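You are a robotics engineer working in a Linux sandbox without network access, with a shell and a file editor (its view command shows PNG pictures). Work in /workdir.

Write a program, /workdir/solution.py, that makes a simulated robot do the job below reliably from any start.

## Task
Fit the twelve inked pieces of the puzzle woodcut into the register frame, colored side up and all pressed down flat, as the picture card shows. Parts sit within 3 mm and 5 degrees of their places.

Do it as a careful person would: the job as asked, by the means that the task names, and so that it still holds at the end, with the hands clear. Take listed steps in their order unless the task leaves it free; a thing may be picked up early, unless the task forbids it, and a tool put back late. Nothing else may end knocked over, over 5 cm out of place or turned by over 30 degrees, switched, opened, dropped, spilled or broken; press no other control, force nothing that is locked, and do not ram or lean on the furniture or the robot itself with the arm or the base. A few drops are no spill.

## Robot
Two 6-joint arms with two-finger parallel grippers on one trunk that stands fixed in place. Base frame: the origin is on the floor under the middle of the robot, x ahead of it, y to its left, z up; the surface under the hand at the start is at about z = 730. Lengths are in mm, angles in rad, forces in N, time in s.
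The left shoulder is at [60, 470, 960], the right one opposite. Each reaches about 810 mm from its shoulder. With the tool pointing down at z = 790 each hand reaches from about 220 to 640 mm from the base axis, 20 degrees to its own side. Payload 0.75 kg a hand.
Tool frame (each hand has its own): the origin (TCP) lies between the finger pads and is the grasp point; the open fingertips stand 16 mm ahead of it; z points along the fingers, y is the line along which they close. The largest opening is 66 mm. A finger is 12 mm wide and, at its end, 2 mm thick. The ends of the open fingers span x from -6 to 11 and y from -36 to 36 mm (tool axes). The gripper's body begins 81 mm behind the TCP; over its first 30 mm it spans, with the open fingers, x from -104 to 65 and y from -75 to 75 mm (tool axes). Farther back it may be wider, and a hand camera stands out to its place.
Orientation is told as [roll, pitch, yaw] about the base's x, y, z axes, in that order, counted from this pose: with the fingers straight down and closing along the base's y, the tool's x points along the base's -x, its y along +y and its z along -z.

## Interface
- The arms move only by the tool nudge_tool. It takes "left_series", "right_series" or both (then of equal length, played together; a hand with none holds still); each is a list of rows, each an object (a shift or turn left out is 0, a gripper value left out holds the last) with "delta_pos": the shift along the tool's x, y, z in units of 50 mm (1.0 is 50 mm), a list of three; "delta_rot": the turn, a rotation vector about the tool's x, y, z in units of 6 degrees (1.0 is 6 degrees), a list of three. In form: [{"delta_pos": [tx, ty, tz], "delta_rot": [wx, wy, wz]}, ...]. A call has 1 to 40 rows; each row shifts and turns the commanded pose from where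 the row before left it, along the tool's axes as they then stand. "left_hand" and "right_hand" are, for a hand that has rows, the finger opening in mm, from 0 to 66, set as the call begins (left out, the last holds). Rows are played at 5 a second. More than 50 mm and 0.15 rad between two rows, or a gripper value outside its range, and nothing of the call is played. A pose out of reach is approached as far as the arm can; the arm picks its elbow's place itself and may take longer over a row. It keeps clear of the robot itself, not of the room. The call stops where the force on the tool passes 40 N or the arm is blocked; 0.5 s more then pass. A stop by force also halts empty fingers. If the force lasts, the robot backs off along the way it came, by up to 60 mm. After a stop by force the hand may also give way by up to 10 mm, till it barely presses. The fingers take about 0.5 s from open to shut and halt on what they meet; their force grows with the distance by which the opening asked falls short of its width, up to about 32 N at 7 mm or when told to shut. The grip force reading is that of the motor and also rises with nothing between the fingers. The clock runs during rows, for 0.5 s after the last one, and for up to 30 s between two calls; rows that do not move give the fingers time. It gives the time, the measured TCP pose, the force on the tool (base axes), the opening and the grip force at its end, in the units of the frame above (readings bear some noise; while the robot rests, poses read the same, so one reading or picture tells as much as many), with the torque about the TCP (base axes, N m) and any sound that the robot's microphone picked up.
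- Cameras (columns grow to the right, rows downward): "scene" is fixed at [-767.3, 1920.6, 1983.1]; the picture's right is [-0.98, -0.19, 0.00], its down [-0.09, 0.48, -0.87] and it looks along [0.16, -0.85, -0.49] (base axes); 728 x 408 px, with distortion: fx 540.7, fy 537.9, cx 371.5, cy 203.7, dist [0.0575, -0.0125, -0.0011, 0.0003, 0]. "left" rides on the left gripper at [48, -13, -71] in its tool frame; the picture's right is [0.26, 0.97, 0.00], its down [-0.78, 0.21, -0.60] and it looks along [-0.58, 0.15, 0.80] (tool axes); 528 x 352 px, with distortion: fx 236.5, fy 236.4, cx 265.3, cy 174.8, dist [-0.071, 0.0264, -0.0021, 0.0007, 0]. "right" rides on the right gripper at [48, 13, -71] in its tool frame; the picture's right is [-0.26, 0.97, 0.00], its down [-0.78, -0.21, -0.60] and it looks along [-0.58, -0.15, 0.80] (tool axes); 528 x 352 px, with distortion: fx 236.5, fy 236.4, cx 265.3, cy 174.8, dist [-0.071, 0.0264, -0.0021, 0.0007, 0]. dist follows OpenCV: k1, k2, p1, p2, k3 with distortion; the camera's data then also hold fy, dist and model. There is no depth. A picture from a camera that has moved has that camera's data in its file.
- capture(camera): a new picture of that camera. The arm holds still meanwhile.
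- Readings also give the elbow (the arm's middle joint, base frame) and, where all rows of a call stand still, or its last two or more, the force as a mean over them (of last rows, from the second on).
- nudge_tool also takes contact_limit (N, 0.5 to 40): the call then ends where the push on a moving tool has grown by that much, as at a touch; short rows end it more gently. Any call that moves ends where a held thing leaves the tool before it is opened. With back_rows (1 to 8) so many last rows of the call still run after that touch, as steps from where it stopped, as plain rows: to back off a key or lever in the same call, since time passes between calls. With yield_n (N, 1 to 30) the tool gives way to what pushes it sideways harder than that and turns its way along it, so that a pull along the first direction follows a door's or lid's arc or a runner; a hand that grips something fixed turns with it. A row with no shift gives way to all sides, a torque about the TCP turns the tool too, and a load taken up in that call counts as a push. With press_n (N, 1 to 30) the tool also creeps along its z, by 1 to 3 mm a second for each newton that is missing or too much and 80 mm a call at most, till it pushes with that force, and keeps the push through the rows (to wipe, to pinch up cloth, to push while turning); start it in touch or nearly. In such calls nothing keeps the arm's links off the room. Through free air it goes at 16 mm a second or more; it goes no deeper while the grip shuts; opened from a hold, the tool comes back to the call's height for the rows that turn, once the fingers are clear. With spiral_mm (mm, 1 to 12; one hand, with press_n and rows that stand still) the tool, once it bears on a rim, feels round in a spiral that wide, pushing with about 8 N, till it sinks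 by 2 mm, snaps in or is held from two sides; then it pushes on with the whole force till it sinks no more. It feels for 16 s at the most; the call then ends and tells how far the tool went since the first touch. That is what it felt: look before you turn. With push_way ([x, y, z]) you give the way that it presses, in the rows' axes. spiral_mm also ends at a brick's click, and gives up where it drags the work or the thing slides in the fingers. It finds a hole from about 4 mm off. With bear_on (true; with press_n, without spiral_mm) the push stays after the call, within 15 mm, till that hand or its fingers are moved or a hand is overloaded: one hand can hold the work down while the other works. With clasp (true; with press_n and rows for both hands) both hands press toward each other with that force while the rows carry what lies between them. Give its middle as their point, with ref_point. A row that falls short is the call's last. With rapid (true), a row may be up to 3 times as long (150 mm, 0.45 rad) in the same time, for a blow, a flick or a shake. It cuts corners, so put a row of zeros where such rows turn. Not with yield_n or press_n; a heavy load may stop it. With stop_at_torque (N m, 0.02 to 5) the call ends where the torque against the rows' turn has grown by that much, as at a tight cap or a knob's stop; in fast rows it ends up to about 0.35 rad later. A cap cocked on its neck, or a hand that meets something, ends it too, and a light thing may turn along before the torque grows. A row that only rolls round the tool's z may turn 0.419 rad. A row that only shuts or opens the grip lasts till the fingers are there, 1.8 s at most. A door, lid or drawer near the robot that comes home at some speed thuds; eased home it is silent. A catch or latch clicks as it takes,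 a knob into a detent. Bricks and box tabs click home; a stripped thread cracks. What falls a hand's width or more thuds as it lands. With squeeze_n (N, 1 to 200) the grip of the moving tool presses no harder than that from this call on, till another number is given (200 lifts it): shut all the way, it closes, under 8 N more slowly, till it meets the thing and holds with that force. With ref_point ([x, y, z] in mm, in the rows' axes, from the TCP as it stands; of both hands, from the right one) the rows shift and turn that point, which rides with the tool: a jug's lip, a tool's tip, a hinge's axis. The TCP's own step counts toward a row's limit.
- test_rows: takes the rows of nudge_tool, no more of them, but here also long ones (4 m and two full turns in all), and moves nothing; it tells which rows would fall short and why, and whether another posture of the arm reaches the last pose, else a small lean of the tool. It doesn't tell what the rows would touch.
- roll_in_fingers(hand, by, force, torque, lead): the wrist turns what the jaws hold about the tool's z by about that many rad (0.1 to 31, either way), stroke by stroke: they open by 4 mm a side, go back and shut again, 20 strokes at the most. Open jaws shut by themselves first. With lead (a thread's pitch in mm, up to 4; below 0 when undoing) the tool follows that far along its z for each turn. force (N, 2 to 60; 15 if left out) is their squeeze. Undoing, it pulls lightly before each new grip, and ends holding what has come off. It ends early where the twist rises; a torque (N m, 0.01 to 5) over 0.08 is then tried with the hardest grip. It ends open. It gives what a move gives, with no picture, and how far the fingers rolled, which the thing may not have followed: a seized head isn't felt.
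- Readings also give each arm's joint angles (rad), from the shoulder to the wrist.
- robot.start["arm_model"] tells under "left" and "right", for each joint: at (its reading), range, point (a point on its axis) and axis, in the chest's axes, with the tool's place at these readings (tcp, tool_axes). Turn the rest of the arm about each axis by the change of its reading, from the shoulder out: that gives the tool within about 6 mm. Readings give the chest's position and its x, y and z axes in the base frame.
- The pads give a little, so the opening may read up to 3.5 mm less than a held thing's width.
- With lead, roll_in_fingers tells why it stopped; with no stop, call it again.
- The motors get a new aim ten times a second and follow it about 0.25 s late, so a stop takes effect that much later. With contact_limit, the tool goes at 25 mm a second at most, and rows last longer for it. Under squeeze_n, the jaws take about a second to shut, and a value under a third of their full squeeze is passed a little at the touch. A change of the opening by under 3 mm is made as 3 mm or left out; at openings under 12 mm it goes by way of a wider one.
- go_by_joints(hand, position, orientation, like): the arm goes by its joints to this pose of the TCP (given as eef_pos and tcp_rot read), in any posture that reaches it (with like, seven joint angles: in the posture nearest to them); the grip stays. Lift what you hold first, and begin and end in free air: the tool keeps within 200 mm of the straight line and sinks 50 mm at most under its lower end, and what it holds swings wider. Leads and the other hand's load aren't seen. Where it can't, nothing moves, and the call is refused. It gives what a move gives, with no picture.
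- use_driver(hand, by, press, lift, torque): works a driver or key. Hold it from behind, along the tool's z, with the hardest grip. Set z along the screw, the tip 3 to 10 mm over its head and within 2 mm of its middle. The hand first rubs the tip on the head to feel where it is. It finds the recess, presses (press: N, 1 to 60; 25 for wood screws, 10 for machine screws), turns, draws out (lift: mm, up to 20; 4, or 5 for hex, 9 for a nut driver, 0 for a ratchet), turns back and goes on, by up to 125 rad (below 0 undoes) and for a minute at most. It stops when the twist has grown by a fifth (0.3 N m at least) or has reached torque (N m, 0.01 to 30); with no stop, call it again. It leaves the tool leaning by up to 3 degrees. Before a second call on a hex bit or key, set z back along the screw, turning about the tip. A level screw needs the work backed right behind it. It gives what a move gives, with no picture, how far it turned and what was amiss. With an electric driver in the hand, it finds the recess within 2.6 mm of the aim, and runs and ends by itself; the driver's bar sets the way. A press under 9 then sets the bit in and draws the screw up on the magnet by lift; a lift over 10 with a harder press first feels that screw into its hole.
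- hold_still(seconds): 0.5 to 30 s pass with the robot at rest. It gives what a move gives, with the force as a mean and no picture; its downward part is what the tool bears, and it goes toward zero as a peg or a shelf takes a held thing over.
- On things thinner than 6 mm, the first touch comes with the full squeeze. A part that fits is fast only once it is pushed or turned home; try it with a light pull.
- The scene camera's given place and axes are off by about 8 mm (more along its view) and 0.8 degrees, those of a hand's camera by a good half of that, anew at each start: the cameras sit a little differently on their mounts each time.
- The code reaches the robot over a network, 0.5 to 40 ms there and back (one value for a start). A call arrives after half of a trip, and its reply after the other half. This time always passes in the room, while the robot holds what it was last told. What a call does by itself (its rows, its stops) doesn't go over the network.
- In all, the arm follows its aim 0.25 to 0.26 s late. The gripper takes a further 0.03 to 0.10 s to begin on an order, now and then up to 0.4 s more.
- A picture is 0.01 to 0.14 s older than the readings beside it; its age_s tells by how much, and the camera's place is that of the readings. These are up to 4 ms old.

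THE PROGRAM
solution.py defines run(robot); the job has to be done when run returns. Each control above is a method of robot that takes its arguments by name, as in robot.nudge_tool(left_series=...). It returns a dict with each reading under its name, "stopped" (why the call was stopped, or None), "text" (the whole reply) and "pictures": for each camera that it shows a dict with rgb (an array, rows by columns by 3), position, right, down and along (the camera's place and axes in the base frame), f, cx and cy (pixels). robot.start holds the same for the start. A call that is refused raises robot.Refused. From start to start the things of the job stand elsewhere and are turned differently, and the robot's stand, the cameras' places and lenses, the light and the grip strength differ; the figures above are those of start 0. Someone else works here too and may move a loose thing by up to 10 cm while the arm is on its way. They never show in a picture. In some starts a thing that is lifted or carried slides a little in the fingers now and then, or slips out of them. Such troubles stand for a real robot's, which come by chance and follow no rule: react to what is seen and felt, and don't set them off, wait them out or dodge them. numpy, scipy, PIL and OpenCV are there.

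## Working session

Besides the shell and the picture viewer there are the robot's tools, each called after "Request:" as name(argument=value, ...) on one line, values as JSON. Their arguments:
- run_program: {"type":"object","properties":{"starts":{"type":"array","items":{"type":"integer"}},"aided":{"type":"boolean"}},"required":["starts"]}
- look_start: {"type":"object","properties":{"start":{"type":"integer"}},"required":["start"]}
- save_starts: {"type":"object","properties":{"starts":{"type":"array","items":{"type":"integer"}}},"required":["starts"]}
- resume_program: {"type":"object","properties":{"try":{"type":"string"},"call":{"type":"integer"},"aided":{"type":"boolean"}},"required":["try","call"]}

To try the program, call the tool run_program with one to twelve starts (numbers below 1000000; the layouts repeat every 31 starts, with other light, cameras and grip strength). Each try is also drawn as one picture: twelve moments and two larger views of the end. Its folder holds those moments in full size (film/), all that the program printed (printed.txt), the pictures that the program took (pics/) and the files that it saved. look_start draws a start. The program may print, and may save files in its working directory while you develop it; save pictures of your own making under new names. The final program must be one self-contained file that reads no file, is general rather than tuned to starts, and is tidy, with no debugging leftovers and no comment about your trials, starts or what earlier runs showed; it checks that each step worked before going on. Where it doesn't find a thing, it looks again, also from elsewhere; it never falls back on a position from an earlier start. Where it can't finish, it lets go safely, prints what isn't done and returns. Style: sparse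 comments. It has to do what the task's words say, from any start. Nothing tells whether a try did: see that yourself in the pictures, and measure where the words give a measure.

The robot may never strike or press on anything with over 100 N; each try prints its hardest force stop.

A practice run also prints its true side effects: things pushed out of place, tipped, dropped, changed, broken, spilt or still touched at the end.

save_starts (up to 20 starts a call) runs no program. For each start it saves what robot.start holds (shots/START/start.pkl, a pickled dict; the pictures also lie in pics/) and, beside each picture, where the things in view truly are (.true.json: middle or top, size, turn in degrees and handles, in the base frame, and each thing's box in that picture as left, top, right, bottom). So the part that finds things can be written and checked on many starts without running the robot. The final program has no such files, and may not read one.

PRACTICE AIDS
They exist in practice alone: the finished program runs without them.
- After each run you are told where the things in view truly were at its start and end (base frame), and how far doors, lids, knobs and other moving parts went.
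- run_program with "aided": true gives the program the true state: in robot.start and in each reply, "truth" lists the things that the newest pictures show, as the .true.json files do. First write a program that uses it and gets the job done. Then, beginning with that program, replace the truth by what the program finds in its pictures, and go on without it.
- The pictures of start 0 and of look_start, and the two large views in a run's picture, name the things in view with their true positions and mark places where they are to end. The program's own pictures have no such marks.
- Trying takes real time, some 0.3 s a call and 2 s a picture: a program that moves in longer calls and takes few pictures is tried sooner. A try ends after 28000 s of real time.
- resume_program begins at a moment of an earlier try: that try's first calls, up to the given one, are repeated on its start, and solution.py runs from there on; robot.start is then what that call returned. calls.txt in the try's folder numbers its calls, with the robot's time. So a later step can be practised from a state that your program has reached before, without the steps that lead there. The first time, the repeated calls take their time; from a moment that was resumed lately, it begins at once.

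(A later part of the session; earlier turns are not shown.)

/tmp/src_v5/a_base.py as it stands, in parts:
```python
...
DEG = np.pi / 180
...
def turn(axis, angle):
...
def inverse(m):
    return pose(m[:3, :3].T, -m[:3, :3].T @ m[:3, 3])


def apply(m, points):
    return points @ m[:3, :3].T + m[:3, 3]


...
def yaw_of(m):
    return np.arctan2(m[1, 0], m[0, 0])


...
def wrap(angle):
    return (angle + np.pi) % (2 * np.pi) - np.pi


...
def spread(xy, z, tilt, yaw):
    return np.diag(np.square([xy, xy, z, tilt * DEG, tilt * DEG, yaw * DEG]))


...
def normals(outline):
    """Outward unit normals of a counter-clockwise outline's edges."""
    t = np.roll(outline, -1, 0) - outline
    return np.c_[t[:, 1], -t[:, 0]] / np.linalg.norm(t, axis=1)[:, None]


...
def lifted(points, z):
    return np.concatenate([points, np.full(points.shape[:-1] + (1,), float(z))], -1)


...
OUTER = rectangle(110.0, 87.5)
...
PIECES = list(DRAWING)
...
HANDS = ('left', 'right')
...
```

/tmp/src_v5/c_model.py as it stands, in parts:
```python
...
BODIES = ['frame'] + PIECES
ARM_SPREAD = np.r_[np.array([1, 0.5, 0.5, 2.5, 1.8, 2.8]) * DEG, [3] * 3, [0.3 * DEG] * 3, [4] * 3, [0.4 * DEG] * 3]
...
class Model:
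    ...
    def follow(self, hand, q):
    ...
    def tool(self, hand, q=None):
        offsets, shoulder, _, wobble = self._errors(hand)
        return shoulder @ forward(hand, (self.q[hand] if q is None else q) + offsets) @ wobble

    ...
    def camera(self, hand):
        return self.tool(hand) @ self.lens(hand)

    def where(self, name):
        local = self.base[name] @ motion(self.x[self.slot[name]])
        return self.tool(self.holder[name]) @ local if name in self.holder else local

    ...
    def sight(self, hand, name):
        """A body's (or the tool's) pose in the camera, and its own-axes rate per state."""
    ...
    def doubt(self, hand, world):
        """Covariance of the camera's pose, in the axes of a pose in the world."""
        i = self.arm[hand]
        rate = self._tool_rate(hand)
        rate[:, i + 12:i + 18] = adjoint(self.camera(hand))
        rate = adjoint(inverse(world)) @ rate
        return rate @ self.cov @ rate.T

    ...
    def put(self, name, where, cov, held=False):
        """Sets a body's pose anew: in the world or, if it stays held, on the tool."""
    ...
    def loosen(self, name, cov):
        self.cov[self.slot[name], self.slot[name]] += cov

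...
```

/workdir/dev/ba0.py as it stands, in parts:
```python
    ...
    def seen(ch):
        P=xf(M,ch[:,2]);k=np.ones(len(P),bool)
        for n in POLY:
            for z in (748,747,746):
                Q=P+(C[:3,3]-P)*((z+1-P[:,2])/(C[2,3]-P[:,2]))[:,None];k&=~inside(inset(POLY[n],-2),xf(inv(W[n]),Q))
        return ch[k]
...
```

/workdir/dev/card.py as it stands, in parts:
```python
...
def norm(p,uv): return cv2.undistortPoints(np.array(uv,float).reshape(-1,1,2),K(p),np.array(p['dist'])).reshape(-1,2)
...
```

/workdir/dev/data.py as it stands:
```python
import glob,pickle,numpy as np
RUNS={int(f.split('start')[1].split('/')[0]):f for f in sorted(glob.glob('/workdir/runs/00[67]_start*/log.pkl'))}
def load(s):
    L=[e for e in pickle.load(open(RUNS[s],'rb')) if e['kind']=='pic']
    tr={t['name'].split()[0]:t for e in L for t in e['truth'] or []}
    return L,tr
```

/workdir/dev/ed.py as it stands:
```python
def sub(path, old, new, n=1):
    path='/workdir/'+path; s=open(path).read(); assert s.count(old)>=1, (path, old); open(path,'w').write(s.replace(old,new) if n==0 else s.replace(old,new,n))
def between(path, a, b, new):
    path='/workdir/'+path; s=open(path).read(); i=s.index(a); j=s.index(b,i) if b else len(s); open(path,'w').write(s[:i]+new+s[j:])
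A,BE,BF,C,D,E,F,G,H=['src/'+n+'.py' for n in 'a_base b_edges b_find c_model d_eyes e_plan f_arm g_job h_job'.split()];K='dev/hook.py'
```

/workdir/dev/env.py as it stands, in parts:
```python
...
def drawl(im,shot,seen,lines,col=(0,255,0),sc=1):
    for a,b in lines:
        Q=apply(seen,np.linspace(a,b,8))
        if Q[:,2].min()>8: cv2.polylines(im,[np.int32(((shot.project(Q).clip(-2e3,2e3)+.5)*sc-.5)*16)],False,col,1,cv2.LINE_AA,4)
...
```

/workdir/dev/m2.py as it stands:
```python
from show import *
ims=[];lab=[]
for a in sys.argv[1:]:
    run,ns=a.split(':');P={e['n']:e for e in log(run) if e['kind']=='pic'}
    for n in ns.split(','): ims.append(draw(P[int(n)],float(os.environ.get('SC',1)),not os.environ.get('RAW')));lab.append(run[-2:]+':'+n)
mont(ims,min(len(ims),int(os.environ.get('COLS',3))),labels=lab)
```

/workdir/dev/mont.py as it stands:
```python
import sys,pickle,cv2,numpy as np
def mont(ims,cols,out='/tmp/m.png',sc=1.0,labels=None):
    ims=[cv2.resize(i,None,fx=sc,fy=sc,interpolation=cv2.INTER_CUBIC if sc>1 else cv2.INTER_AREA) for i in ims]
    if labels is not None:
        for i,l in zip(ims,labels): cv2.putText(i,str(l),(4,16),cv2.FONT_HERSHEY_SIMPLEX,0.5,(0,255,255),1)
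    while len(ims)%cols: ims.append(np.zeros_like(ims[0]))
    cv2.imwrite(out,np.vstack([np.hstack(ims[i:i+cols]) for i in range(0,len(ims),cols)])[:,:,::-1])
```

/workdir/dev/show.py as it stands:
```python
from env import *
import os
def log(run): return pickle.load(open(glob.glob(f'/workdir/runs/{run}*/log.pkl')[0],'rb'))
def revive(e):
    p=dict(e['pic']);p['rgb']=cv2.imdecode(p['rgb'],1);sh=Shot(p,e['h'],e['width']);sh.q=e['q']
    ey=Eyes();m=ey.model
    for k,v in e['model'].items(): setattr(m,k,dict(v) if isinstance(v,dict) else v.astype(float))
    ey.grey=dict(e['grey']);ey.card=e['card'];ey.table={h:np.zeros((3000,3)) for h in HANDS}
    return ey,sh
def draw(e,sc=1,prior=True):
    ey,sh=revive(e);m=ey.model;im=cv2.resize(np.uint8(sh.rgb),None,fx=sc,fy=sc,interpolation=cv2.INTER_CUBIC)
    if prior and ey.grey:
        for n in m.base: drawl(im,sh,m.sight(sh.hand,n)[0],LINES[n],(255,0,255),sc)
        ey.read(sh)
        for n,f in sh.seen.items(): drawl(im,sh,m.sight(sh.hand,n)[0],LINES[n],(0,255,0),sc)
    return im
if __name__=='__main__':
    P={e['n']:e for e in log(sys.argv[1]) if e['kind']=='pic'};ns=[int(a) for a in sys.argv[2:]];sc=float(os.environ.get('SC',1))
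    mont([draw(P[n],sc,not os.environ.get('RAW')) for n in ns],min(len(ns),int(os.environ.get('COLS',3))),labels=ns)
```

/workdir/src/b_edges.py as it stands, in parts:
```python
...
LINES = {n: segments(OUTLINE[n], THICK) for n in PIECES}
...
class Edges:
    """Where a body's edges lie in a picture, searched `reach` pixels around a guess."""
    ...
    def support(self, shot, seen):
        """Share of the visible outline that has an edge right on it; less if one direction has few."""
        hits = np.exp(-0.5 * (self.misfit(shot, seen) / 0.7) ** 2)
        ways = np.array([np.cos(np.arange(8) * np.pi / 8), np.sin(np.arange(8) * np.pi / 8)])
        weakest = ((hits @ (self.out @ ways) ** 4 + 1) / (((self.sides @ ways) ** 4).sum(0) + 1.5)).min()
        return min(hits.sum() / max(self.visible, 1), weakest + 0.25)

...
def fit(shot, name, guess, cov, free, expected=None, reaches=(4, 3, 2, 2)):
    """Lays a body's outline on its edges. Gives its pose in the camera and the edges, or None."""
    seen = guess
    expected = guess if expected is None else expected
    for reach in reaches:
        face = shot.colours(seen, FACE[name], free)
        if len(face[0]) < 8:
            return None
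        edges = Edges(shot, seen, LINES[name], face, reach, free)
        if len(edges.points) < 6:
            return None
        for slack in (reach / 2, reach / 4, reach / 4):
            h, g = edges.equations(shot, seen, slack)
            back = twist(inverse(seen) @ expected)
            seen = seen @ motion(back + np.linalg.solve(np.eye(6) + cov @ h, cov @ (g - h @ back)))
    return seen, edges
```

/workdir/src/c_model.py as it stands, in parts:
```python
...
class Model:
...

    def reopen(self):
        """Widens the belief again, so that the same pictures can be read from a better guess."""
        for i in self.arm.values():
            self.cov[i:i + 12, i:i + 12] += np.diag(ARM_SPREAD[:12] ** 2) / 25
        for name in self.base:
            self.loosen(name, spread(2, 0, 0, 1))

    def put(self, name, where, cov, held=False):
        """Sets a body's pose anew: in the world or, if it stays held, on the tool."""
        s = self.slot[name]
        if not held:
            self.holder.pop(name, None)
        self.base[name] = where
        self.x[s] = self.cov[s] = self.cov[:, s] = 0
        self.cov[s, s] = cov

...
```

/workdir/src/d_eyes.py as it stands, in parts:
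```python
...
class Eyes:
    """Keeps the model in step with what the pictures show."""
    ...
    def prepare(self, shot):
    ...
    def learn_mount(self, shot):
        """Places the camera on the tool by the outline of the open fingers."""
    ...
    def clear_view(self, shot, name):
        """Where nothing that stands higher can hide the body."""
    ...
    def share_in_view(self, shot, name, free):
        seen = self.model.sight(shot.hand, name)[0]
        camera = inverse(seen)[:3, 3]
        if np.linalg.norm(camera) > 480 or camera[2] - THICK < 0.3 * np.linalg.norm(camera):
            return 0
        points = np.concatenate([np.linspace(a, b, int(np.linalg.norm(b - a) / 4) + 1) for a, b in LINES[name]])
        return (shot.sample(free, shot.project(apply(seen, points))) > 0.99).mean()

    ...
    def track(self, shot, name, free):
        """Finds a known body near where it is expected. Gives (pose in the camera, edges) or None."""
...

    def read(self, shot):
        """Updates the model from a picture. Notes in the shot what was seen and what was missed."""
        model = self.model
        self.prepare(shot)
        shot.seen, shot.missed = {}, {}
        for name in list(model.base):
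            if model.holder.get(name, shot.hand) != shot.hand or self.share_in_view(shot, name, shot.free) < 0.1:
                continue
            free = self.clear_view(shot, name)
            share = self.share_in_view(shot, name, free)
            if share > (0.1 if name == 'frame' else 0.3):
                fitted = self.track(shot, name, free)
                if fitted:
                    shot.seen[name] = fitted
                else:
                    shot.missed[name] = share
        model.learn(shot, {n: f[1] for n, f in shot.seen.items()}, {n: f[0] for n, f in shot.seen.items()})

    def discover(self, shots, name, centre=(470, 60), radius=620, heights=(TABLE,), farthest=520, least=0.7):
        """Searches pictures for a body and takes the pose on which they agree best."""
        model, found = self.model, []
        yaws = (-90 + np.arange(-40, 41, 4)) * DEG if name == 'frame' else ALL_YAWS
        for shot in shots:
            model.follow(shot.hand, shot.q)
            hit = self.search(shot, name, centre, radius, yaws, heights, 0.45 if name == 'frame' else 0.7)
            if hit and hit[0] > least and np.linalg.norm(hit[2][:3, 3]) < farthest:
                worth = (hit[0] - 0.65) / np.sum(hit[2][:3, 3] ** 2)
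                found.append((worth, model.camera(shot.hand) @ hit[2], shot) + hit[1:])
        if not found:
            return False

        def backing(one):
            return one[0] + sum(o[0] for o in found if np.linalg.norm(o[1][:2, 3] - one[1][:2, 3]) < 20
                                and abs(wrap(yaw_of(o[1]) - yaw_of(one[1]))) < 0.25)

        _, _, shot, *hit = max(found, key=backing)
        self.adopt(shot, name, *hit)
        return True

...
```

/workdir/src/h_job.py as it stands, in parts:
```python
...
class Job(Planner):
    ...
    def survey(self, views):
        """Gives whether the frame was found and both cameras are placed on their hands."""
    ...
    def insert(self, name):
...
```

```bash
cd /workdir/dev && export OMP_NUM_THREADS=1 OPENBLAS_NUM_THREADS=1 && cat env.py && cat > t_444.py <<'EOF'
from show import *
np.set_printoptions(precision=1,suppress=True,linewidth=160)
P=[e for e in log(sys.argv[1]) if e['kind']=='pic']
ey=Eyes();m=ey.model;m.mount=P[0]['model']['mount'];shots=[]
def arms():
    return '\n'.join(f"   {h} q {m.x[i:i+6]/DEG} sh {m.x[i+6:i+9]} {m.x[i+9:i+12]/DEG} cam {m.x[i+12:i+15]} {m.x[i+15:i+18]/DEG}" for h,i in m.arm.items())
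for e in P[:20]:
    sh=revive(e)[1]
    if e['width']>50: print('mount',e['h'],ey.learn_mount(sh))
    else: shots.append(sh)
print(arms())
ey.survey(shots)
for i,s in enumerate(shots): print(i,s.hand,list(s.seen),{k:round(float(v),1) for k,v in s.missed.items()})
print(arms())
EOF
python t_444.py 030_start444; COLS=4 SC=0.75 python m2.py 030_start444:2,3,4,5,6,7,8,10,30,31,32,33
```

```text
import sys,time; sys.path.insert(0,'/workdir/dev')
import glob
for f in sorted(glob.glob('/workdir/src/*.py')): exec(compile(open(f).read(),f,'exec'))
from data import *
from mont import mont
np.set_printoptions(precision=2,suppress=True,linewidth=170)
def rd(s,h): return pose(Rotation.from_euler('xyz',s[h+'_tcp_rot']).as_matrix(),s[h+'_eef_pos'])@DOWN
def campose(p):
    u,_,v=np.linalg.svd(np.c_[p['right'],p['down'],p['along']]);return pose(u@v,p['position'])
def drawl(im,shot,seen,lines,col=(0,255,0),sc=1):
    for a,b in lines:
        Q=apply(seen,np.linspace(a,b,8))
        if Q[:,2].min()>8: cv2.polylines(im,[np.int32(((shot.project(Q).clip(-2e3,2e3)+.5)*sc-.5)*16)],False,col,1,cv2.LINE_AA,4)
def darkmask(rgb):
    m=(cv2.medianBlur(rgb,5).max(2)<np.percentile(rgb[:110].max(2),60)*.55).astype(np.uint8);m[:70]=0
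    m=cv2.morphologyEx(m,cv2.MORPH_OPEN,np.ones((5,5)));m[-3:]=1
    n,l=cv2.connectedComponents(m);return 1-cv2.dilate((l==l[-1,0]).astype(np.uint8),np.ones((5,5))).astype(np.float32)
mount left True
mount left True
mount right True
mount right True
   left q [0. 0. 0. 0. 0. 0.] sh [0. 0. 0.] [0. 0. 0.] cam [ 1.1  4.3 11.2] [-0.1  0.2  0.1]
   right q [0. 0. 0. 0. 0. 0.] sh [0. 0. 0.] [0. 0. 0.] cam [ 2.3 -1.2 -7.3] [ 0.1  0.2 -0. ]
0 left ['grey', 'red'] {}
1 left ['frame', 'purple'] {'yellow': 1.0}
2 left ['purple', 'orange'] {'frame': 0.5}
3 left ['orange'] {}
4 left ['orange'] {}
5 left ['purple', 'orange'] {}
6 left ['purple', 'yellow'] {}
7 left [] {}
8 right ['frame'] {}
9 right ['frame', 'brown', 'green', 'white'] {}
10 right ['frame', 'brown', 'pink', 'green'] {}
11 right [] {}
12 right [] {'pink': 0.3}
13 right ['frame', 'brown', 'pink', 'green', 'blue'] {}
14 right ['frame', 'brown', 'pink', 'green', 'yellow', 'teal'] {}
15 right ['frame', 'brown', 'yellow'] {}
   left q [ 0.2 -0.7  0.4 -0.4 -0.1 -3.1] sh [-1.   5.4  1.2] [-1.1  0.8 -0. ] cam [ 1.3  4.5 11.2] [0.  0.  0.1]
   right q [-0.8  0.2  0.3  2.4  0.7  1.5] sh [ 0.3 -5.6  0.3] [ 0.2 -0.3 -0.1] cam [ 2.1 -1.2 -7.2] [ 0.1  0.4 -0. ]
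```

View /tmp/m.png

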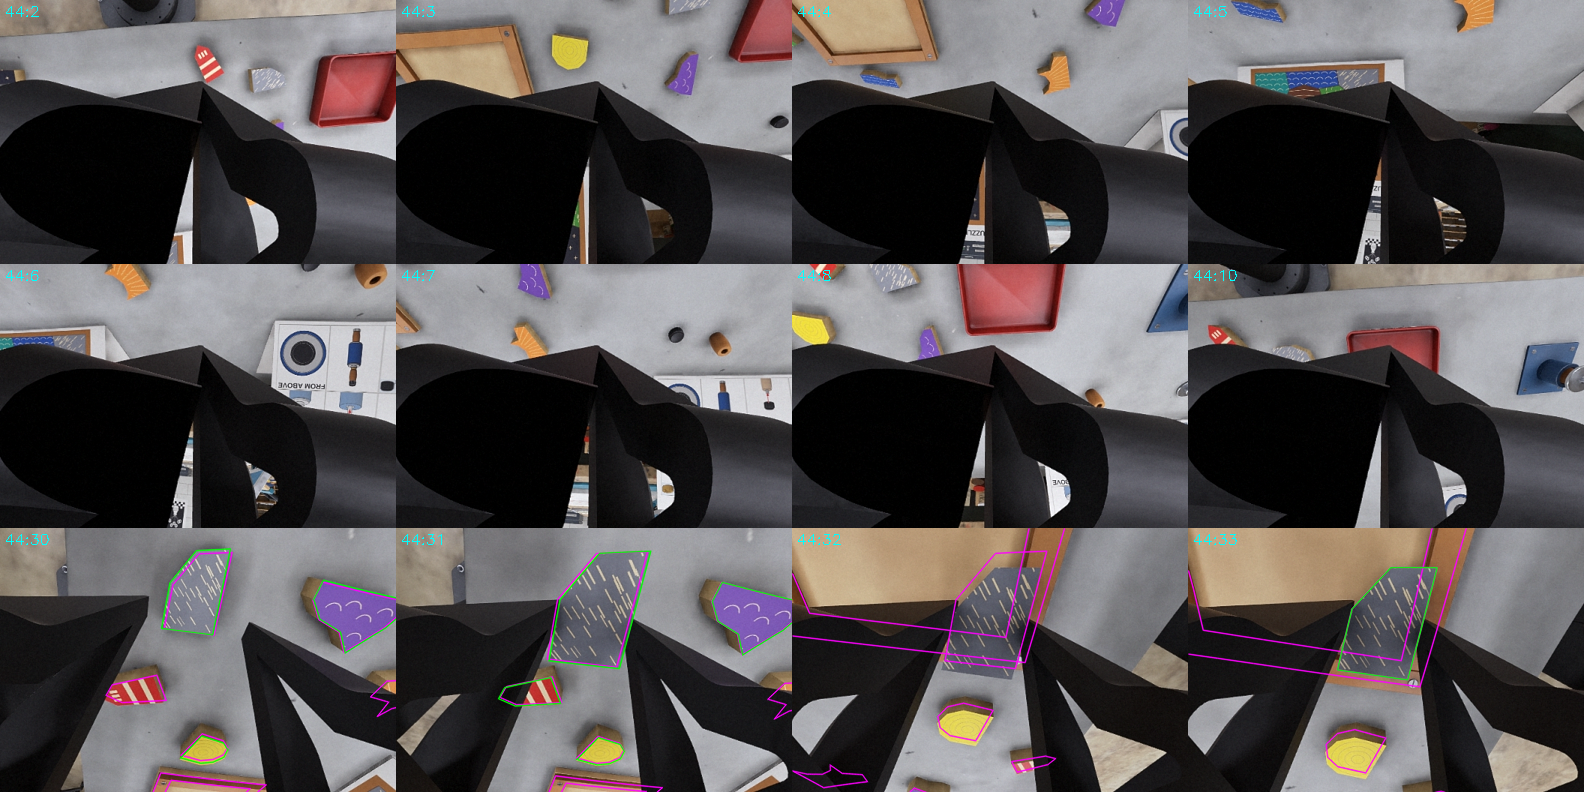

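```bash
cd /workdir/dev && export OMP_NUM_THREADS=1 OPENBLAS_NUM_THREADS=1 && cat > t_444b.py <<'EOF'
from show import *
np.set_printoptions(precision=1,suppress=True,linewidth=160)
P=[e for e in log(sys.argv[1]) if e['kind']=='pic']
ey=Eyes();m=ey.model;m.mount=P[0]['model']['mount'];shots=[];T={}
for e in P[:20]:
    sh=revive(e)[1];T.update(e['truth'])
    if e['width']>50: ey.learn_mount(sh)
    else: shots.append(sh)
_l=m.learn
def learn(shot,edges,fitted):
    _l(shot,edges,fitted)
    if shot.hand==sys.argv[2] and edges:
        i=m.arm[shot.hand]
        print(shots.index(shot),{n:(round(float(edges[n].support(shot,fitted[n])),2),round(float(edges[n].support(shot,m.sight(shot.hand,n)[0])),2),int(edges[n].visible)) for n in edges},'q',m.x[i:i+6]/DEG,'sh',m.x[i+6:i+9],m.x[i+9:i+12]/DEG)
m.learn=learn
ey.survey(shots)
for n in m.base:
    W=m.where(n);print(n,W[:3,3],round(yaw_of(W)/DEG,1), (W[:2,3]-T[n]['centre'][:2],round(wrap(yaw_of(W)-T[n]['yaw']*DEG)/DEG,1)) if n in T else '')
ims=[]
for s in shots[:3]:
    m.follow(s.hand,s.q);im=cv2.resize(np.uint8(s.rgb),None,fx=2,fy=2,interpolation=cv2.INTER_CUBIC)
    for n in m.base: drawl(im,s,m.sight(s.hand,n)[0],LINES[n],(255,0,255),2)
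    for n,f in s.seen.items(): drawl(im,s,f[0],LINES[n],(0,255,0),2)
    ims.append(im[:320])
mont(ims,1)
EOF
python t_444b.py 030_start444 left
```

```text
1 {'frame': (0.79, 0.79, 65)} q [-0.  -0.3 -0.2  2.1  0.1  0.2] sh [0.  0.  1.5] [-0.1 -0.   0. ]
1 {'purple': (0.96, 0.96, 23)} q [-0.  -0.4 -0.2  1.8  0.2  0.2] sh [0.  0.  1.9] [-0.1 -0.1  0. ]
2 {'purple': (0.94, 0.97, 11)} q [-0.6 -0.5 -0.3  1.6  0.6 -3.3] sh [0.2 0.5 2. ] [-0.2 -0.1  0.1]
2 {'orange': (0.87, 0.87, 29)} q [-0.5 -0.5 -0.3  1.4  0.5 -3.3] sh [0.1 0.5 2. ] [-0.2 -0.1  0. ]
3 {'orange': (0.92, 0.91, 17)} q [-0.4 -0.5 -0.3  1.2  0.5 -3.3] sh [0.  0.5 2.3] [-0.2 -0.   0. ]
6 {'purple': (0.96, 0.95, 13)} q [-0.3 -0.6  0.3 -0.3 -0.3 -3.3] sh [-0.5  0.7  1.2] [-0.9  0.5  0. ]
1 {'frame': (0.78, 0.78, 65), 'purple': (0.98, 0.98, 22)} q [ 0.1 -0.7  0.4 -0.1 -0.3 -3.4] sh [-1.3  6.1  1. ] [-0.9  0.6 -0. ]
2 {'purple': (1.0, 1.0, 11), 'orange': (0.9, 0.89, 29)} q [ 0.1 -0.7  0.3 -0.2 -0.2 -3.2] sh [-1.2  6.   1. ] [-0.9  0.6 -0. ]
3 {'orange': (0.93, 0.93, 17)} q [ 0.1 -0.7  0.3 -0.2 -0.3 -3.2] sh [-1.2  6.   1. ] [-0.9  0.6 -0. ]
4 {'orange': (0.85, 0.84, 20)} q [ 0.2 -0.8  0.4 -0.4 -0.2 -3.2] sh [-1.2  5.8  0.9] [-1.   0.7 -0. ]
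5 {'purple': (0.93, 0.93, 16), 'orange': (0.89, 0.87, 17)} q [ 0.2 -0.8  0.4 -0.5 -0.1 -3.1] sh [-1.   5.6  1.9] [-1.   0.9 -0. ]
6 {'purple': (0.95, 0.94, 13), 'yellow': (0.86, 0.85, 8)} q [ 0.2 -0.8  0.3 -0.4 -0.1 -3.1] sh [-1.1  5.5  1.7] [-1.1  0.9 -0. ]
0 {'grey': (0.77, 0.77, 21)} q [ 0.2 -0.7  0.3 -0.4 -0.1 -3.1] sh [-1.   5.4  1.4] [-1.1  0.8 -0. ]
0 {'red': (0.64, 0.64, 18)} q [ 0.2 -0.7  0.4 -0.4 -0.1 -3.1] sh [-1.   5.4  1.2] [-1.1  0.8 -0. ]
frame [427.6 -65.3 730. ] -90.0 
purple [433.9 313.1 730. ] 6.3 (array([-2.1, -0.9]), np.float64(0.3))
orange [555.1 264.4 730. ] 20.8 (array([-0.9, -1.6]), np.float64(-0.2))
brown [ 414.7 -366.9  730. ] -91.7 (array([-2.3, -5.9]), np.float64(0.3))
pink [ 499.6 -346.9  730. ] 142.5 (array([-2.4, -4.9]), np.float64(0.5))
green [ 454.8 -243.3  730. ] 95.2 (array([-2.2, -5.3]), np.float64(0.2))
yellow [386.1 122.8 730. ] -102.7 (array([-1.9, -6.2]), np.float64(-0.7))
grey [316.6 299.5 730. ] 98.4 (array([-2.4,  0.5]), np.float64(-0.6))
blue [552.6 -90.6 730. ] 76.2 (array([-3.4, -5.6]), np.float64(0.2))
teal [ 373.6 -211.6  730. ] -5.6 (array([-2.4, -4.6]), np.float64(0.4))
white [ 327.6 -326.7  730. ] 100.3 (array([-2.4, -4.7]), np.float64(0.3))
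red [286.2 199.5 730. ] 116.7 (array([-2.8, -0.5]), np.float64(-0.3))
```

View /tmp/m.png

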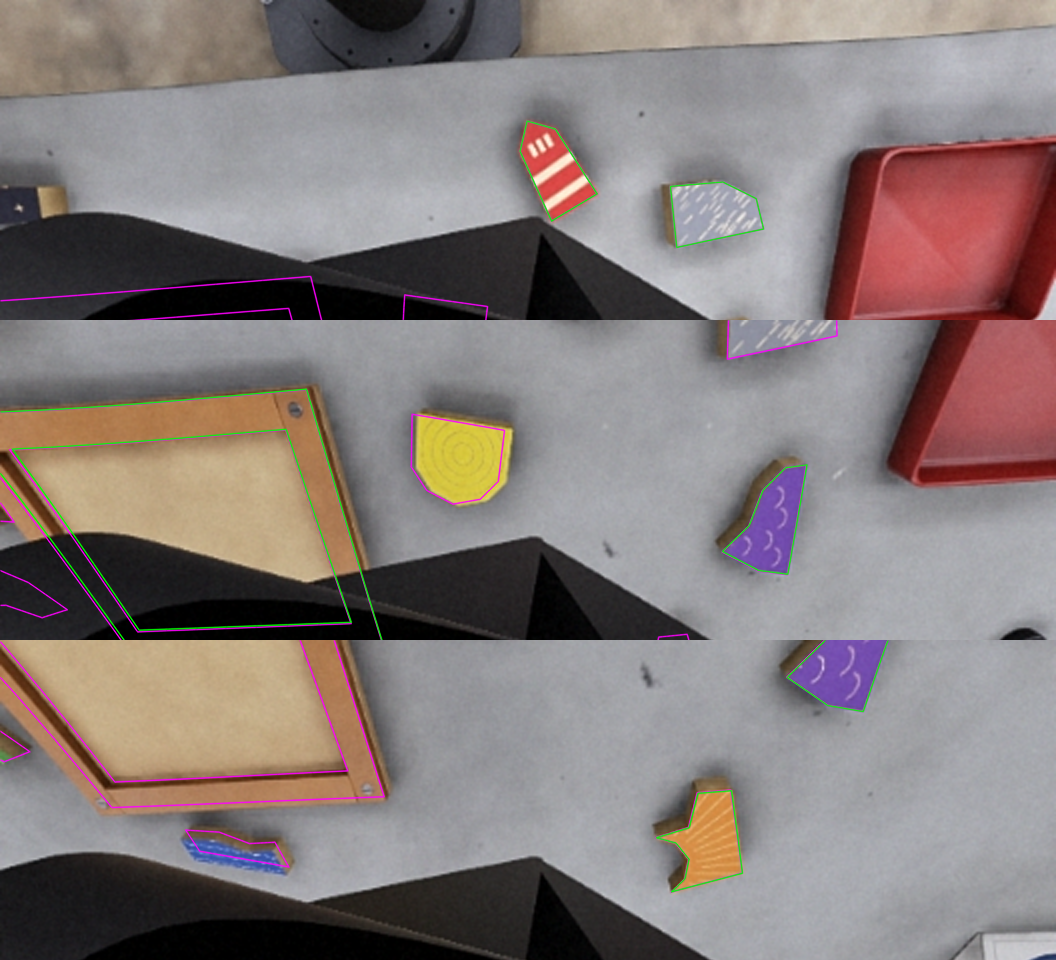

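```bash
cd /workdir && cp -r src /tmp/src_v6 && python - <<'EOF'
import sys; sys.path.insert(0,'/workdir/dev')
from ed import *
sub(BE,"""    seen = guess
    expected = guess if expected is None else expected
""","""    seen, lines = guess, LINES[name]
    expected = guess if expected is None else expected
    if name == 'frame':
        # Where a rail's outer side shows, its foot can be taken for its top edge.
        hidden = ((inverse(guess)[:2, 3] - OUTER) * normals(OUTER)).sum(1) < 0
        lines = np.r_[lines[:4][hidden], lines[4:]]
""")
sub(BE,"edges = Edges(shot, seen, LINES[name], face, reach, free)","edges = Edges(shot, seen, lines, face, reach, free)")
EOF
cd dev; export OMP_NUM_THREADS=1 OPENBLAS_NUM_THREADS=1; python t_444b.py 030_start444 left | cut -c1-200; cat t_all.py; ls ../runs | wc -l; du -sh ../runs; df -h /workdir | tail -1
```

```text
1 {'purple': (0.99, 0.99, 23)} q [ 0.  -0.  -0.  -0.2 -0.  -0. ] sh [-0. -0.  0.] [-0. -0. -0.]
1 {'yellow': (0.98, 0.99, 23)} q [ 0.   0.1  0.1 -0.4  0.1 -0. ] sh [-0.  -0.  -0.4] [ 0.  0. -0.]
2 {'purple': (0.98, 0.99, 11)} q [-0.3  0.1  0.1 -0.6  0.4 -3.1] sh [ 0.1  0.2 -0.5] [0. 0. 0.]
2 {'frame': (0.85, 0.85, 59)} q [-0.4 -0.  -0.  -0.2  0.4 -3.2] sh [ 0.2  0.3 -0. ] [-0.  0.  0.]
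2 {'orange': (0.92, 0.92, 29)} q [-0.4 -0.  -0.  -0.3  0.4 -3.2] sh [ 0.2  0.3 -0.1] [-0.  0.  0.]
3 {'orange': (0.96, 0.96, 17)} q [-0.4 -0.   0.  -0.3  0.3 -3.2] sh [ 0.1  0.4 -0.1] [-0.  0.  0.]
4 {'orange': (0.97, 0.97, 21)} q [-0.4 -0.   0.  -0.4  0.3 -3.2] sh [ 0.1  0.4 -0.1] [-0.1  0.1  0. ]
5 {'purple': (0.99, 0.99, 16), 'orange': (0.98, 0.97, 18)} q [-0.4  0.  -0.  -0.4  0.3 -3.1] sh [0.2 0.3 0.3] [-0.1  0.1  0. ]
6 {'purple': (0.98, 0.98, 13), 'yellow': (0.97, 0.96, 9)} q [-0.4  0.  -0.1 -0.4  0.4 -3.1] sh [0.2 0.3 0.2] [-0.1  0.1  0. ]
1 {'purple': (0.99, 0.99, 23), 'yellow': (0.97, 0.97, 23), 'frame': (0.91, 0.9, 31)} q [ 0.1 -0.  -0.1 -0.4  0.4 -3.1] sh [-0.3  0.2 -0.2] [-0.1  0.2 -0. ]
2 {'purple': (1.0, 1.0, 11), 'frame': (0.84, 0.84, 57), 'orange': (0.93, 0.93, 29)} q [ 0.1 -0.   0.  -0.3  0.3 -3.1] sh [-0.2  0.2 -0.1] [-0.1  0.2 -0. ]
3 {'orange': (0.97, 0.96, 17)} q [ 0.1 -0.   0.  -0.4  0.3 -3.1] sh [-0.3  0.2  0.1] [-0.1  0.2 -0. ]
4 {'orange': (0.98, 0.98, 21)} q [ 0.1 -0.   0.  -0.4  0.3 -3.1] sh [-0.3  0.1  0.1] [-0.1  0.2 -0. ]
5 {'purple': (0.99, 0.99, 16), 'orange': (0.98, 0.98, 18)} q [ 0.1 -0.   0.  -0.4  0.4 -3.1] sh [-0.3  0.1  0.2] [-0.1  0.2 -0. ]
6 {'purple': (0.99, 0.99, 13), 'yellow': (0.97, 0.97, 9)} q [ 0.1 -0.1  0.  -0.4  0.4 -3.1] sh [-0.3  0.1  0.1] [-0.1  0.2 -0. ]
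0 {'grey': (0.74, 0.74, 21)} q [ 0.1 -0.1  0.  -0.4  0.4 -3.1] sh [-0.2  0.  -0.3] [-0.1  0.2 -0. ]
0 {'red': (0.76, 0.76, 18)} q [ 0.1 -0.1  0.  -0.4  0.4 -3.1] sh [-0.2  0.  -0.3] [-0.1  0.2 -0. ]
purple [434.5 313.8 730. ] 6.3 (array([-1.5, -0.2]), np.float64(0.3))
yellow [387. 129. 730.] -102.6 (array([-1., -0.]), np.float64(-0.6))
frame [428.  -59.4 730. ] -89.9 
orange [554.5 265.5 730. ] 20.6 (array([-1.5, -0.5]), np.float64(-0.4))
black [ 277.9 -125.2  730. ] -178.1 (array([-2.1,  0.8]), np.float64(-0.1))
brown [ 415.3 -361.   730. ] -91.8 (array([-1.7,  0. ]), np.float64(0.2))
pink [ 500.2 -341.   730. ] 142.5 (array([-1.8,  1. ]), np.float64(0.5))
green [ 455.3 -237.4  730. ] 95.2 (array([-1.7,  0.6]), np.float64(0.2))
grey [317.9 299.3 730. ] 98.7 (array([-1.1,  0.3]), np.float64(-0.3))
blue [553.3 -84.6 730. ] 76.1 (array([-2.7,  0.4]), np.float64(0.1))
teal [ 374.3 -205.6  730. ] -5.8 (array([-1.7,  1.4]), np.float64(0.2))
white [ 328.1 -320.9  730. ] 100.3 (array([-1.9,  1.1]), np.float64(0.3))
red [288. 200. 730.] 116.9 (array([-1.,  0.]), np.float64(-0.1))
from show import *
S=pickle.load(open('/tmp/surv.pkl','rb'))
names=sys.argv[1].split(',') if sys.argv[1]!='all' else PIECES
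blur=float(os.environ.get('BLUR',0)); noise=float(os.environ.get('NOISE',0))
import env; env.os=os
if os.environ.get('PATCH'): exec(open(os.environ['PATCH']).read(),env.__dict__)
keys=list(S)[int(os.environ.get('K0',0))::int(os.environ.get('KS',1))]
print(' '*8,' '.join(n.ljust(7) for n in names))
for k in keys:
    v=S[k]; ey,_=revive(v['pics'][20]); m=ey.model; shots=[]
    for e in v['pics'][:20]:
        if e['width']>3: continue
        sh=revive(e)[1]
        if blur: sh.rgb=cv2.GaussianBlur(sh.rgb,(0,0),blur)
        if noise: sh.rgb=np.clip(sh.rgb+np.float32(np.random.default_rng(1).normal(0,noise,sh.rgb.shape)),0,255)
        ey.prepare(sh); shots.append(sh)
    out=[]
    for n in names:
        t=v['truth'][n]; good=bad=vis=0; keep=m.base.pop(n,None)
        for sh in shots:
            m.follow(sh.hand,sh.q); cam=m.camera(sh.hand); seen=inverse(cam)@flat(*t['centre'][:2],t['yaw']*DEG,TABLE)
            vis+=(sh.sample(sh.free,sh.project(apply(seen,FACE[n])))>.99).mean()>.9 and np.linalg.norm(seen[:3,3])<520
            h=ey.search(sh,n,(470,60),620)
            if h and np.linalg.norm(h[2][:3,3])<520:
                w=cam@h[2]; ok=np.linalg.norm(w[:2,3]-t['centre'][:2])<12 and abs(wrap(yaw_of(w)-t['yaw']*DEG))<.2
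                good+=ok; bad+=not ok
        if keep is not None: m.base[n]=keep
        out.append(f'{good}/{vis}'+(f'!{bad}' if bad else ''))
    print(k.ljust(8),' '.join(o.ljust(7) for o in out),flush=True)
76
5.3G	../runs
/dev/vda        252G  6.9G   75G   9% /
```

```bash
cd /workdir && python - <<'EOF'
import sys; sys.path.insert(0,'/workdir/dev')
from ed import *
between(D,"    def read(self, shot):","    def discover(",'''    def sightings(self, shot):
        """The known bodies that a picture shows, and the share in view of those that it should show but does not."""
        model, seen, missed = self.model, {}, {}
        for name in list(model.base):
            if model.holder.get(name, shot.hand) != shot.hand or self.share_in_view(shot, name, shot.free) < 0.1:
                continue
            free = self.clear_view(shot, name)
            share = self.share_in_view(shot, name, free)
            if share > (0.1 if name == 'frame' else 0.3):
                fitted = self.track(shot, name, free)
                if fitted:
                    seen[name] = fitted
                else:
                    missed[name] = share
        return seen, missed

    def read(self, shot):
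        """Updates the model from a picture. If most things are missed, the arm's calibration is put in doubt."""
        model = self.model
        self.prepare(shot)
        shot.seen, shot.missed = {}, {}
        shot.seen, shot.missed = self.sightings(shot)
        if len(shot.missed) > max(1, len(shot.seen.keys() - model.holder)):
            cov = model.cov.copy()
            model.distrust(shot.hand, 0.4)
            seen, missed = self.sightings(shot)
            if len(seen) > len(shot.seen) + 1:
                shot.seen, shot.missed = seen, missed
            else:
                model.cov = cov
        model.learn(shot, {n: f[1] for n, f in shot.seen.items()}, {n: f[0] for n, f in shot.seen.items()})

''')
between(C,"    def reopen(self):","    def put(",'''    def distrust(self, hand, share):
        i = self.arm[hand]
        self.cov[i:i + 12, i:i + 12] += np.diag(np.square(share * ARM_SPREAD[:12]))

    def reopen(self):
        """Widens the belief again, so that the same pictures can be read from a better guess."""
        for hand in HANDS:
            self.distrust(hand, 0.2)
        for name in self.base:
            self.loosen(name, spread(2, 0, 0, 1))

''')
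EOF
cat > dev/t_rec.py <<'EOF'
# replay every logged picture from its logged prior; report when the recalibration is tried / taken
from show import *
np.set_printoptions(precision=1,suppress=True,linewidth=160)
for run in sys.argv[1:]:
    P=[e for e in log(run) if e['kind']=='pic'][20:]; tried=[];took=[];fs=fm=0
    for e in P:
        ey,sh=revive(e);m=ey.model;calls=[]
        f=ey.sightings
        def g(s): r=f(s);calls.append(r);return r
        ey.sightings=g;t0=m.tool(sh.hand,sh.q)
        ey.read(sh);fs+='frame' in calls[0][0];fm+='frame' in calls[0][1]
        if len(calls)>1:
            (took if sh.seen is calls[1][0] else tried).append(f"{e['n']}:{len(calls[0][0])}/{len(calls[0][1])}>{len(calls[1][0])}"+(f"{(m.tool(sh.hand)-t0)[:3,3]}" if sh.seen is calls[1][0] else ''))
    print(run,'frame seen/missed',fs,fm,'tried',*tried,'| TOOK',*took,flush=True)
EOF
cd dev; export OMP_NUM_THREADS=1 OPENBLAS_NUM_THREADS=1; (python t_rec.py 030_start444 030_start411 030_start476 029_start190 > /tmp/a.txt &  python t_rec.py 030_start542 030_start576 029_start316 029_start350 > /tmp/b.txt; wait); cat /tmp/a.txt /tmp/b.txt; for r in 030_start411 030_start476 030_start542; do echo $r $(grep -c "seen.*frame.*|" ../runs/$r/notes.txt) $(grep -c "missed.*frame" ../runs/$r/notes.txt); done
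```

```text
030_start444 frame seen/missed 112 24 tried 33:1/2>2 37:1/2>2 38:1/2>2 39:0/2>1 103:1/6>2 115:1/2>2 120:1/2>1 | TOOK 32:0/3>2[-1.2 -3.8 -5.5] 79:2/2>4[-3.2 -5.8  0.6] 100:1/7>6[ 2.6 -1.5 -4.7] 101:1/7>6[ 2.6 -1.6 -4.4] 102:1/5>3[ 2.5 -0.7 -5. ] 108:1/6>6[ 1.5 -1.5 -4.3] 109:1/5>4[ 1.3 -2.7 -4. ] 110:1/4>3[ 1.9 -2.3 -2.9] 111:1/4>3[ 1.5 -2.4 -3.3] 114:1/3>3[ 0.3 -1.7 -1.2] 116:2/4>4[ 1.7 -1.1 -2.5] 117:1/5>5[ 1.6 -0.3 -3.1] 118:2/4>5[ 1.2 -1.  -2.5] 119:2/4>5[ 0.7 -1.7 -2.6]
030_start411 frame seen/missed 91 10 tried | TOOK
030_start476 frame seen/missed 88 6 tried | TOOK
029_start190 frame seen/missed 97 5 tried | TOOK 147:0/5>4[-1.5 -1.5 -0.6]
030_start542 frame seen/missed 85 9 tried | TOOK
030_start576 frame seen/missed 94 4 tried | TOOK
029_start316 frame seen/missed 97 1 tried | TOOK
029_start350 frame seen/missed 92 5 tried | TOOK
030_start411 101 0
030_start476 93 1
030_start542 93 1
```

```bash
cd /workdir && python - <<'EOF'
import sys; sys.path.insert(0,'/workdir/dev')
from ed import *
sub(BE,"""    seen, lines = guess, LINES[name]
""","""    seen, lines, camera = guess, LINES[name], inverse(guess)[:3, 3]
""")
sub(BE,"""    if name == 'frame':
        # Where a rail's outer side shows, its foot can be taken for its top edge.
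        hidden = ((inverse(guess)[:2, 3] - OUTER) * normals(OUTER)).sum(1) < 0
""","""    if name == 'frame' and camera[2] > 200:
        # From afar, the foot of a rail's outer side can be taken for its top edge.
        hidden = ((camera[:2] - OUTER) * normals(OUTER)).sum(1) < 0
""")
EOF
cat > dev/t_sv.py <<'EOF'
# replay the surveys of logged runs; residuals to the truth after a rigid alignment
from show import *
np.set_printoptions(precision=1,suppress=True,linewidth=160)
for d in sys.argv[1:]:
    d=os.path.basename(d)
    P=[e for e in log(d) if e['kind']=='pic'][:20]
    ey=Eyes();m=ey.model;m.mount=P[0]['model']['mount'];shots=[];T={}
    for e in P:
        sh=revive(e)[1];T.update(e['truth'])
        if e['width']>50: ey.learn_mount(sh)
        else: shots.append(sh)
    ey.survey(shots)
    N=[n for n in PIECES if n in m.base and n in T]
    A=np.array([m.where(n)[:2,3] for n in N]);B=np.array([T[n]['centre'][:2] for n in N],float);A-=A.mean(0);B-=B.mean(0)
    a=np.arctan2((A[:,0]*B[:,1]-A[:,1]*B[:,0]).sum(),(A*B).sum());r=np.linalg.norm(apply(turn(2,a),lifted(A,0))[:,:2]-B,axis=1)
    miss=[f'{i}{n}' for i,s in enumerate(shots) for n,v in s.missed.items() if v>.7 or n=='frame']
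    print(d,'lost',[n for n in BODIES if n not in m.base],'res',r.max().round(1),N[r.argmax()],'seen',sum(len(s.seen) for s in shots),'frame',[sum('frame' in s.seen for s in shots if s.hand==h) for h in HANDS],'card',ey.card is not None,miss,flush=True)
EOF
cd dev; export OMP_NUM_THREADS=1 OPENBLAS_NUM_THREADS=1; (python t_sv.py ../runs/027* ../runs/028* > /tmp/a.txt &  python t_sv.py ../runs/029* ../runs/030* > /tmp/b.txt; wait); cat /tmp/a.txt /tmp/b.txt
```

```text
027_start14 lost [] res 1.9 white seen 40 frame [3, 4] card True []
027_start16 lost [] res 1.5 black seen 41 frame [3, 5] card True ['15frame']
027_start17 lost [] res 0.9 orange seen 44 frame [7, 4] card True []
027_start19 lost [] res 1.4 orange seen 38 frame [2, 6] card True []
028_start126 lost [] res 1.4 pink seen 36 frame [2, 2] card True ['0frame', '13brown']
028_start158 lost [] res 12.6 red seen 32 frame [4, 4] card True ['13frame', '14frame', '14yellow', '15purple', '15yellow']
028_start190 lost [] res 2.6 blue seen 40 frame [1, 4] card True ['0frame', '2frame', '3frame', '13pink']
028_start222 lost [] res 1.4 green seen 40 frame [5, 4] card True []
028_start254 lost [] res 1.3 grey seen 42 frame [3, 5] card True []
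028_start286 lost [] res 1.7 pink seen 37 frame [3, 3] card True []
028_start62 lost [] res 1.4 orange seen 39 frame [3, 5] card True ['15frame']
028_start94 lost [] res 1.2 teal seen 44 frame [3, 5] card True ['15frame']
029_start190 lost [] res 1.5 red seen 42 frame [3, 4] card True ['0frame', '13pink']
029_start316 lost [] res 5.1 grey seen 39 frame [3, 4] card True ['15frame']
029_start350 lost [] res 2.5 grey seen 44 frame [3, 6] card True []
029_start385 lost [] res 1.0 brown seen 50 frame [4, 5] card True []
030_start411 lost [] res 0.9 black seen 42 frame [4, 4] card True []
030_start444 lost [] res 1.0 blue seen 39 frame [2, 6] card True []
030_start476 lost [] res 0.9 green seen 40 frame [3, 3] card True ['0frame']
030_start508 lost [] res 1.3 white seen 45 frame [5, 3] card True []
030_start542 lost [] res 1.4 blue seen 44 frame [5, 4] card True []
030_start576 lost [] res 1.5 orange seen 35 frame [3, 4] card True []
```

```bash
cd /workdir/dev; export OMP_NUM_THREADS=1 OPENBLAS_NUM_THREADS=1; sed -i 's/shot.hand==sys.argv\[2\] and/shot.hand in sys.argv[2] and/; s/for s in shots\[:3\]/for s in [shots[int(a)] for a in sys.argv[3:]]/' t_444b.py; python t_444b.py 028_start158 left,right 1 14 15 | sed 's/np.float64//; s/array//' | cut -c1-190 | awk 'NR<=26 || /^[a-z]/'
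```

```text
0 {'purple': (0.95, 0.96, 26)} q [-0.   0.   0.   2.2  0.6 -0.3] sh [0.  0.  0.2] [-0.  0.  0.]
1 {'frame': (0.77, 0.77, 77)} q [-0.1  0.1  0.1  2.3  2.  -2.2] sh [ 0.1 -0.   0.1] [0.  0.1 0. ]
1 {'orange': (0.93, 0.93, 29)} q [-0.1  0.1  0.1  2.1  2.1 -2.2] sh [ 0.1 -0.   0.4] [-0.  0.  0.]
1 {'yellow': (0.97, 0.97, 23)} q [-0.1  0.1  0.1  2.2  2.1 -2.2] sh [ 0.1 -0.   0.3] [-0.  0.  0.]
2 {'orange': (0.87, 0.87, 31)} q [-0.5 -0.   0.1  1.9  2.4 -4.8] sh [0.2 0.4 0.2] [-0.1  0.1  0. ]
3 {'frame': (0.92, 0.92, 20)} q [-0.6  0.   0.1  1.8  2.3 -4.7] sh [ 0.2  0.5 -0.2] [-0.1  0.1  0.1]
5 {'orange': (0.98, 0.98, 30)} q [-0.3 -0.1  0.2  1.4  2.4 -4.8] sh [-0.   0.4 -0.3] [-0.3  0.2  0. ]
6 {'orange': (0.98, 0.98, 22), 'yellow': (0.96, 0.95, 19)} q [-0.4 -0.2  0.1  1.4  2.5 -4.7] sh [ 0.   0.4 -0.4] [-0.2  0.3  0. ]
7 {'yellow': (0.97, 0.97, 19)} q [-0.3 -0.2  0.1  1.5  2.4 -4.9] sh [-0.2  0.5 -0.3] [-0.2  0.3  0. ]
9 {'frame': (0.75, 0.75, 51)} q [0.3 0.1 0.1 3.6 1.1 2.3] sh [0.  1.  0.1] [-0.  0.  0.]
9 {'green': (0.84, 0.84, 28)} q [0.5 0.1 0.  3.4 1.1 2.7] sh [-0.1  1.4  0.4] [-0.  0.  0.]
9 {'brown': (0.92, 0.92, 20)} q [0.7 0.1 0.  3.2 1.  2.9] sh [-0.2  1.7  0.4] [-0.   0.   0.1]
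10 {'frame': (0.84, 0.84, 38)} q [ 0.3  0.1 -0.   3.4  1.1  2.4] sh [-0.   2.1  0.3] [-0.  0.  0.]
10 {'pink': (0.98, 0.98, 21)} q [0.3 0.1 0.  3.4 1.  2.4] sh [-0.1  2.2  0.2] [-0.  0.  0.]
13 {'green': (0.79, 0.82, 8), 'brown': (0.84, 0.78, 9), 'pink': (0.98, 0.98, 15)} q [ 0.3 -0.1  0.   1.9  1.   2.8] sh [0.1 7.6 0.3] [0.3 0.  0. ]
14 {'green': (0.92, 0.91, 22), 'brown': (0.94, 0.92, 20), 'pink': (0.97, 0.96, 14)} q [ 0.2 -0.1 -0.1  1.9  1.   2.6] sh [ 0.3  8.7 -0.4] [ 0.2 -0.   0. ]
15 {'frame': (0.7, 0.7, 14), 'green': (0.95, 0.94, 18)} q [ 0.1  0.1 -0.1  2.   0.9  2.6] sh [ 0.5  8.9 -0.4] [ 0.1 -0.2  0. ]
0 {'purple': (0.95, 0.95, 26), 'frame': (0.69, 0.68, 35)} q [-0.7 -0.1  0.   1.5  2.5 -4.7] sh [ 0.2 -8.  -0.1] [-0.3  0.3  0.1]
1 {'frame': (0.77, 0.77, 78), 'orange': (0.94, 0.95, 29), 'yellow': (0.95, 0.95, 23)} q [-0.8 -0.1  0.1  1.5  2.4 -4.8] sh [ 0.3 -8.  -0.2] [-0.3  0.3  0.1]
2 {'frame': (0.73, 0.71, 74), 'orange': (0.87, 0.87, 31)} q [-0.7 -0.1  0.2  1.5  2.3 -4.8] sh [ 0.2 -8.  -0. ] [-0.3  0.3  0.1]
3 {'frame': (0.92, 0.91, 21)} q [-0.7 -0.1  0.1  1.5  2.4 -4.8] sh [ 0.2 -8.  -0.3] [-0.3  0.3  0.1]
5 {'orange': (0.98, 0.98, 30)} q [-0.7 -0.1  0.1  1.4  2.4 -4.8] sh [ 0.2 -8.1 -0.2] [-0.3  0.3  0.1]
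6 {'orange': (0.98, 0.98, 22), 'yellow': (0.96, 0.95, 19)} q [-0.7 -0.2  0.1  1.4  2.4 -4.7] sh [ 0.1 -8.1 -0.4] [-0.2  0.3  0.1]
7 {'yellow': (0.97, 0.97, 19)} q [-0.7 -0.2  0.2  1.4  2.4 -4.8] sh [ 0.1 -8.2 -0.2] [-0.2  0.3  0.1]
8 {'frame': (0.73, 0.73, 40)} q [ 0.1  0.2 -0.1  2.2  1.1  2.7] sh [ 0.4  9.3 -0.5] [ 0.1 -0.2  0. ]
9 {'frame': (0.75, 0.75, 51), 'green': (0.88, 0.88, 28), 'brown': (0.87, 0.88, 20)} q [ 0.1  0.2 -0.1  2.1  1.   2.6] sh [ 0.4  9.4 -0.3] [ 0.1 -0.2  0. ]
purple [241.7  38.  730. ] -65.2 (([ -6.3, -10. ]), (-0.2))
frame [424.2 -19.3 730. ] -89.5 
orange [457.3 300.6 730. ] -148.8 (([-8.7, -8.4]), (0.2))
yellow [348.3 163.2 730. ] 80.1 (([-6.7, -8.8]), (0.1))
green [ 372.2 -294.9  730. ] -167.8 (([-3.8, 15.1]), (0.2))
brown [ 400.7 -212.1  730. ] 7.6 (([-4.3, 15.9]), (0.6))
pink [ 486.7 -316.3  730. ] -70.0 (([-3.3, 16.7]), (1.0))
grey [466.  128.6 730. ] -138.7 (([-7. , -8.4]), (0.3))
blue [327.8 315.  730. ] 88.0 (([ -9.2, -10. ]), (1.0))
teal [553.8 -42.4 730. ] 160.9 (([-6.2, 16.6]), (1.9))
white [ 427.6 -139.2  730. ] 73.3 (([-5.4, 15.8]), (0.3))
red [557.   85.4 730. ] -167.4 (([-7. , -7.6]), (0.6))
black [ 304.1 -113.5  730. ] 170.1 (([-4.9, 14.5]), (1.1))
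```

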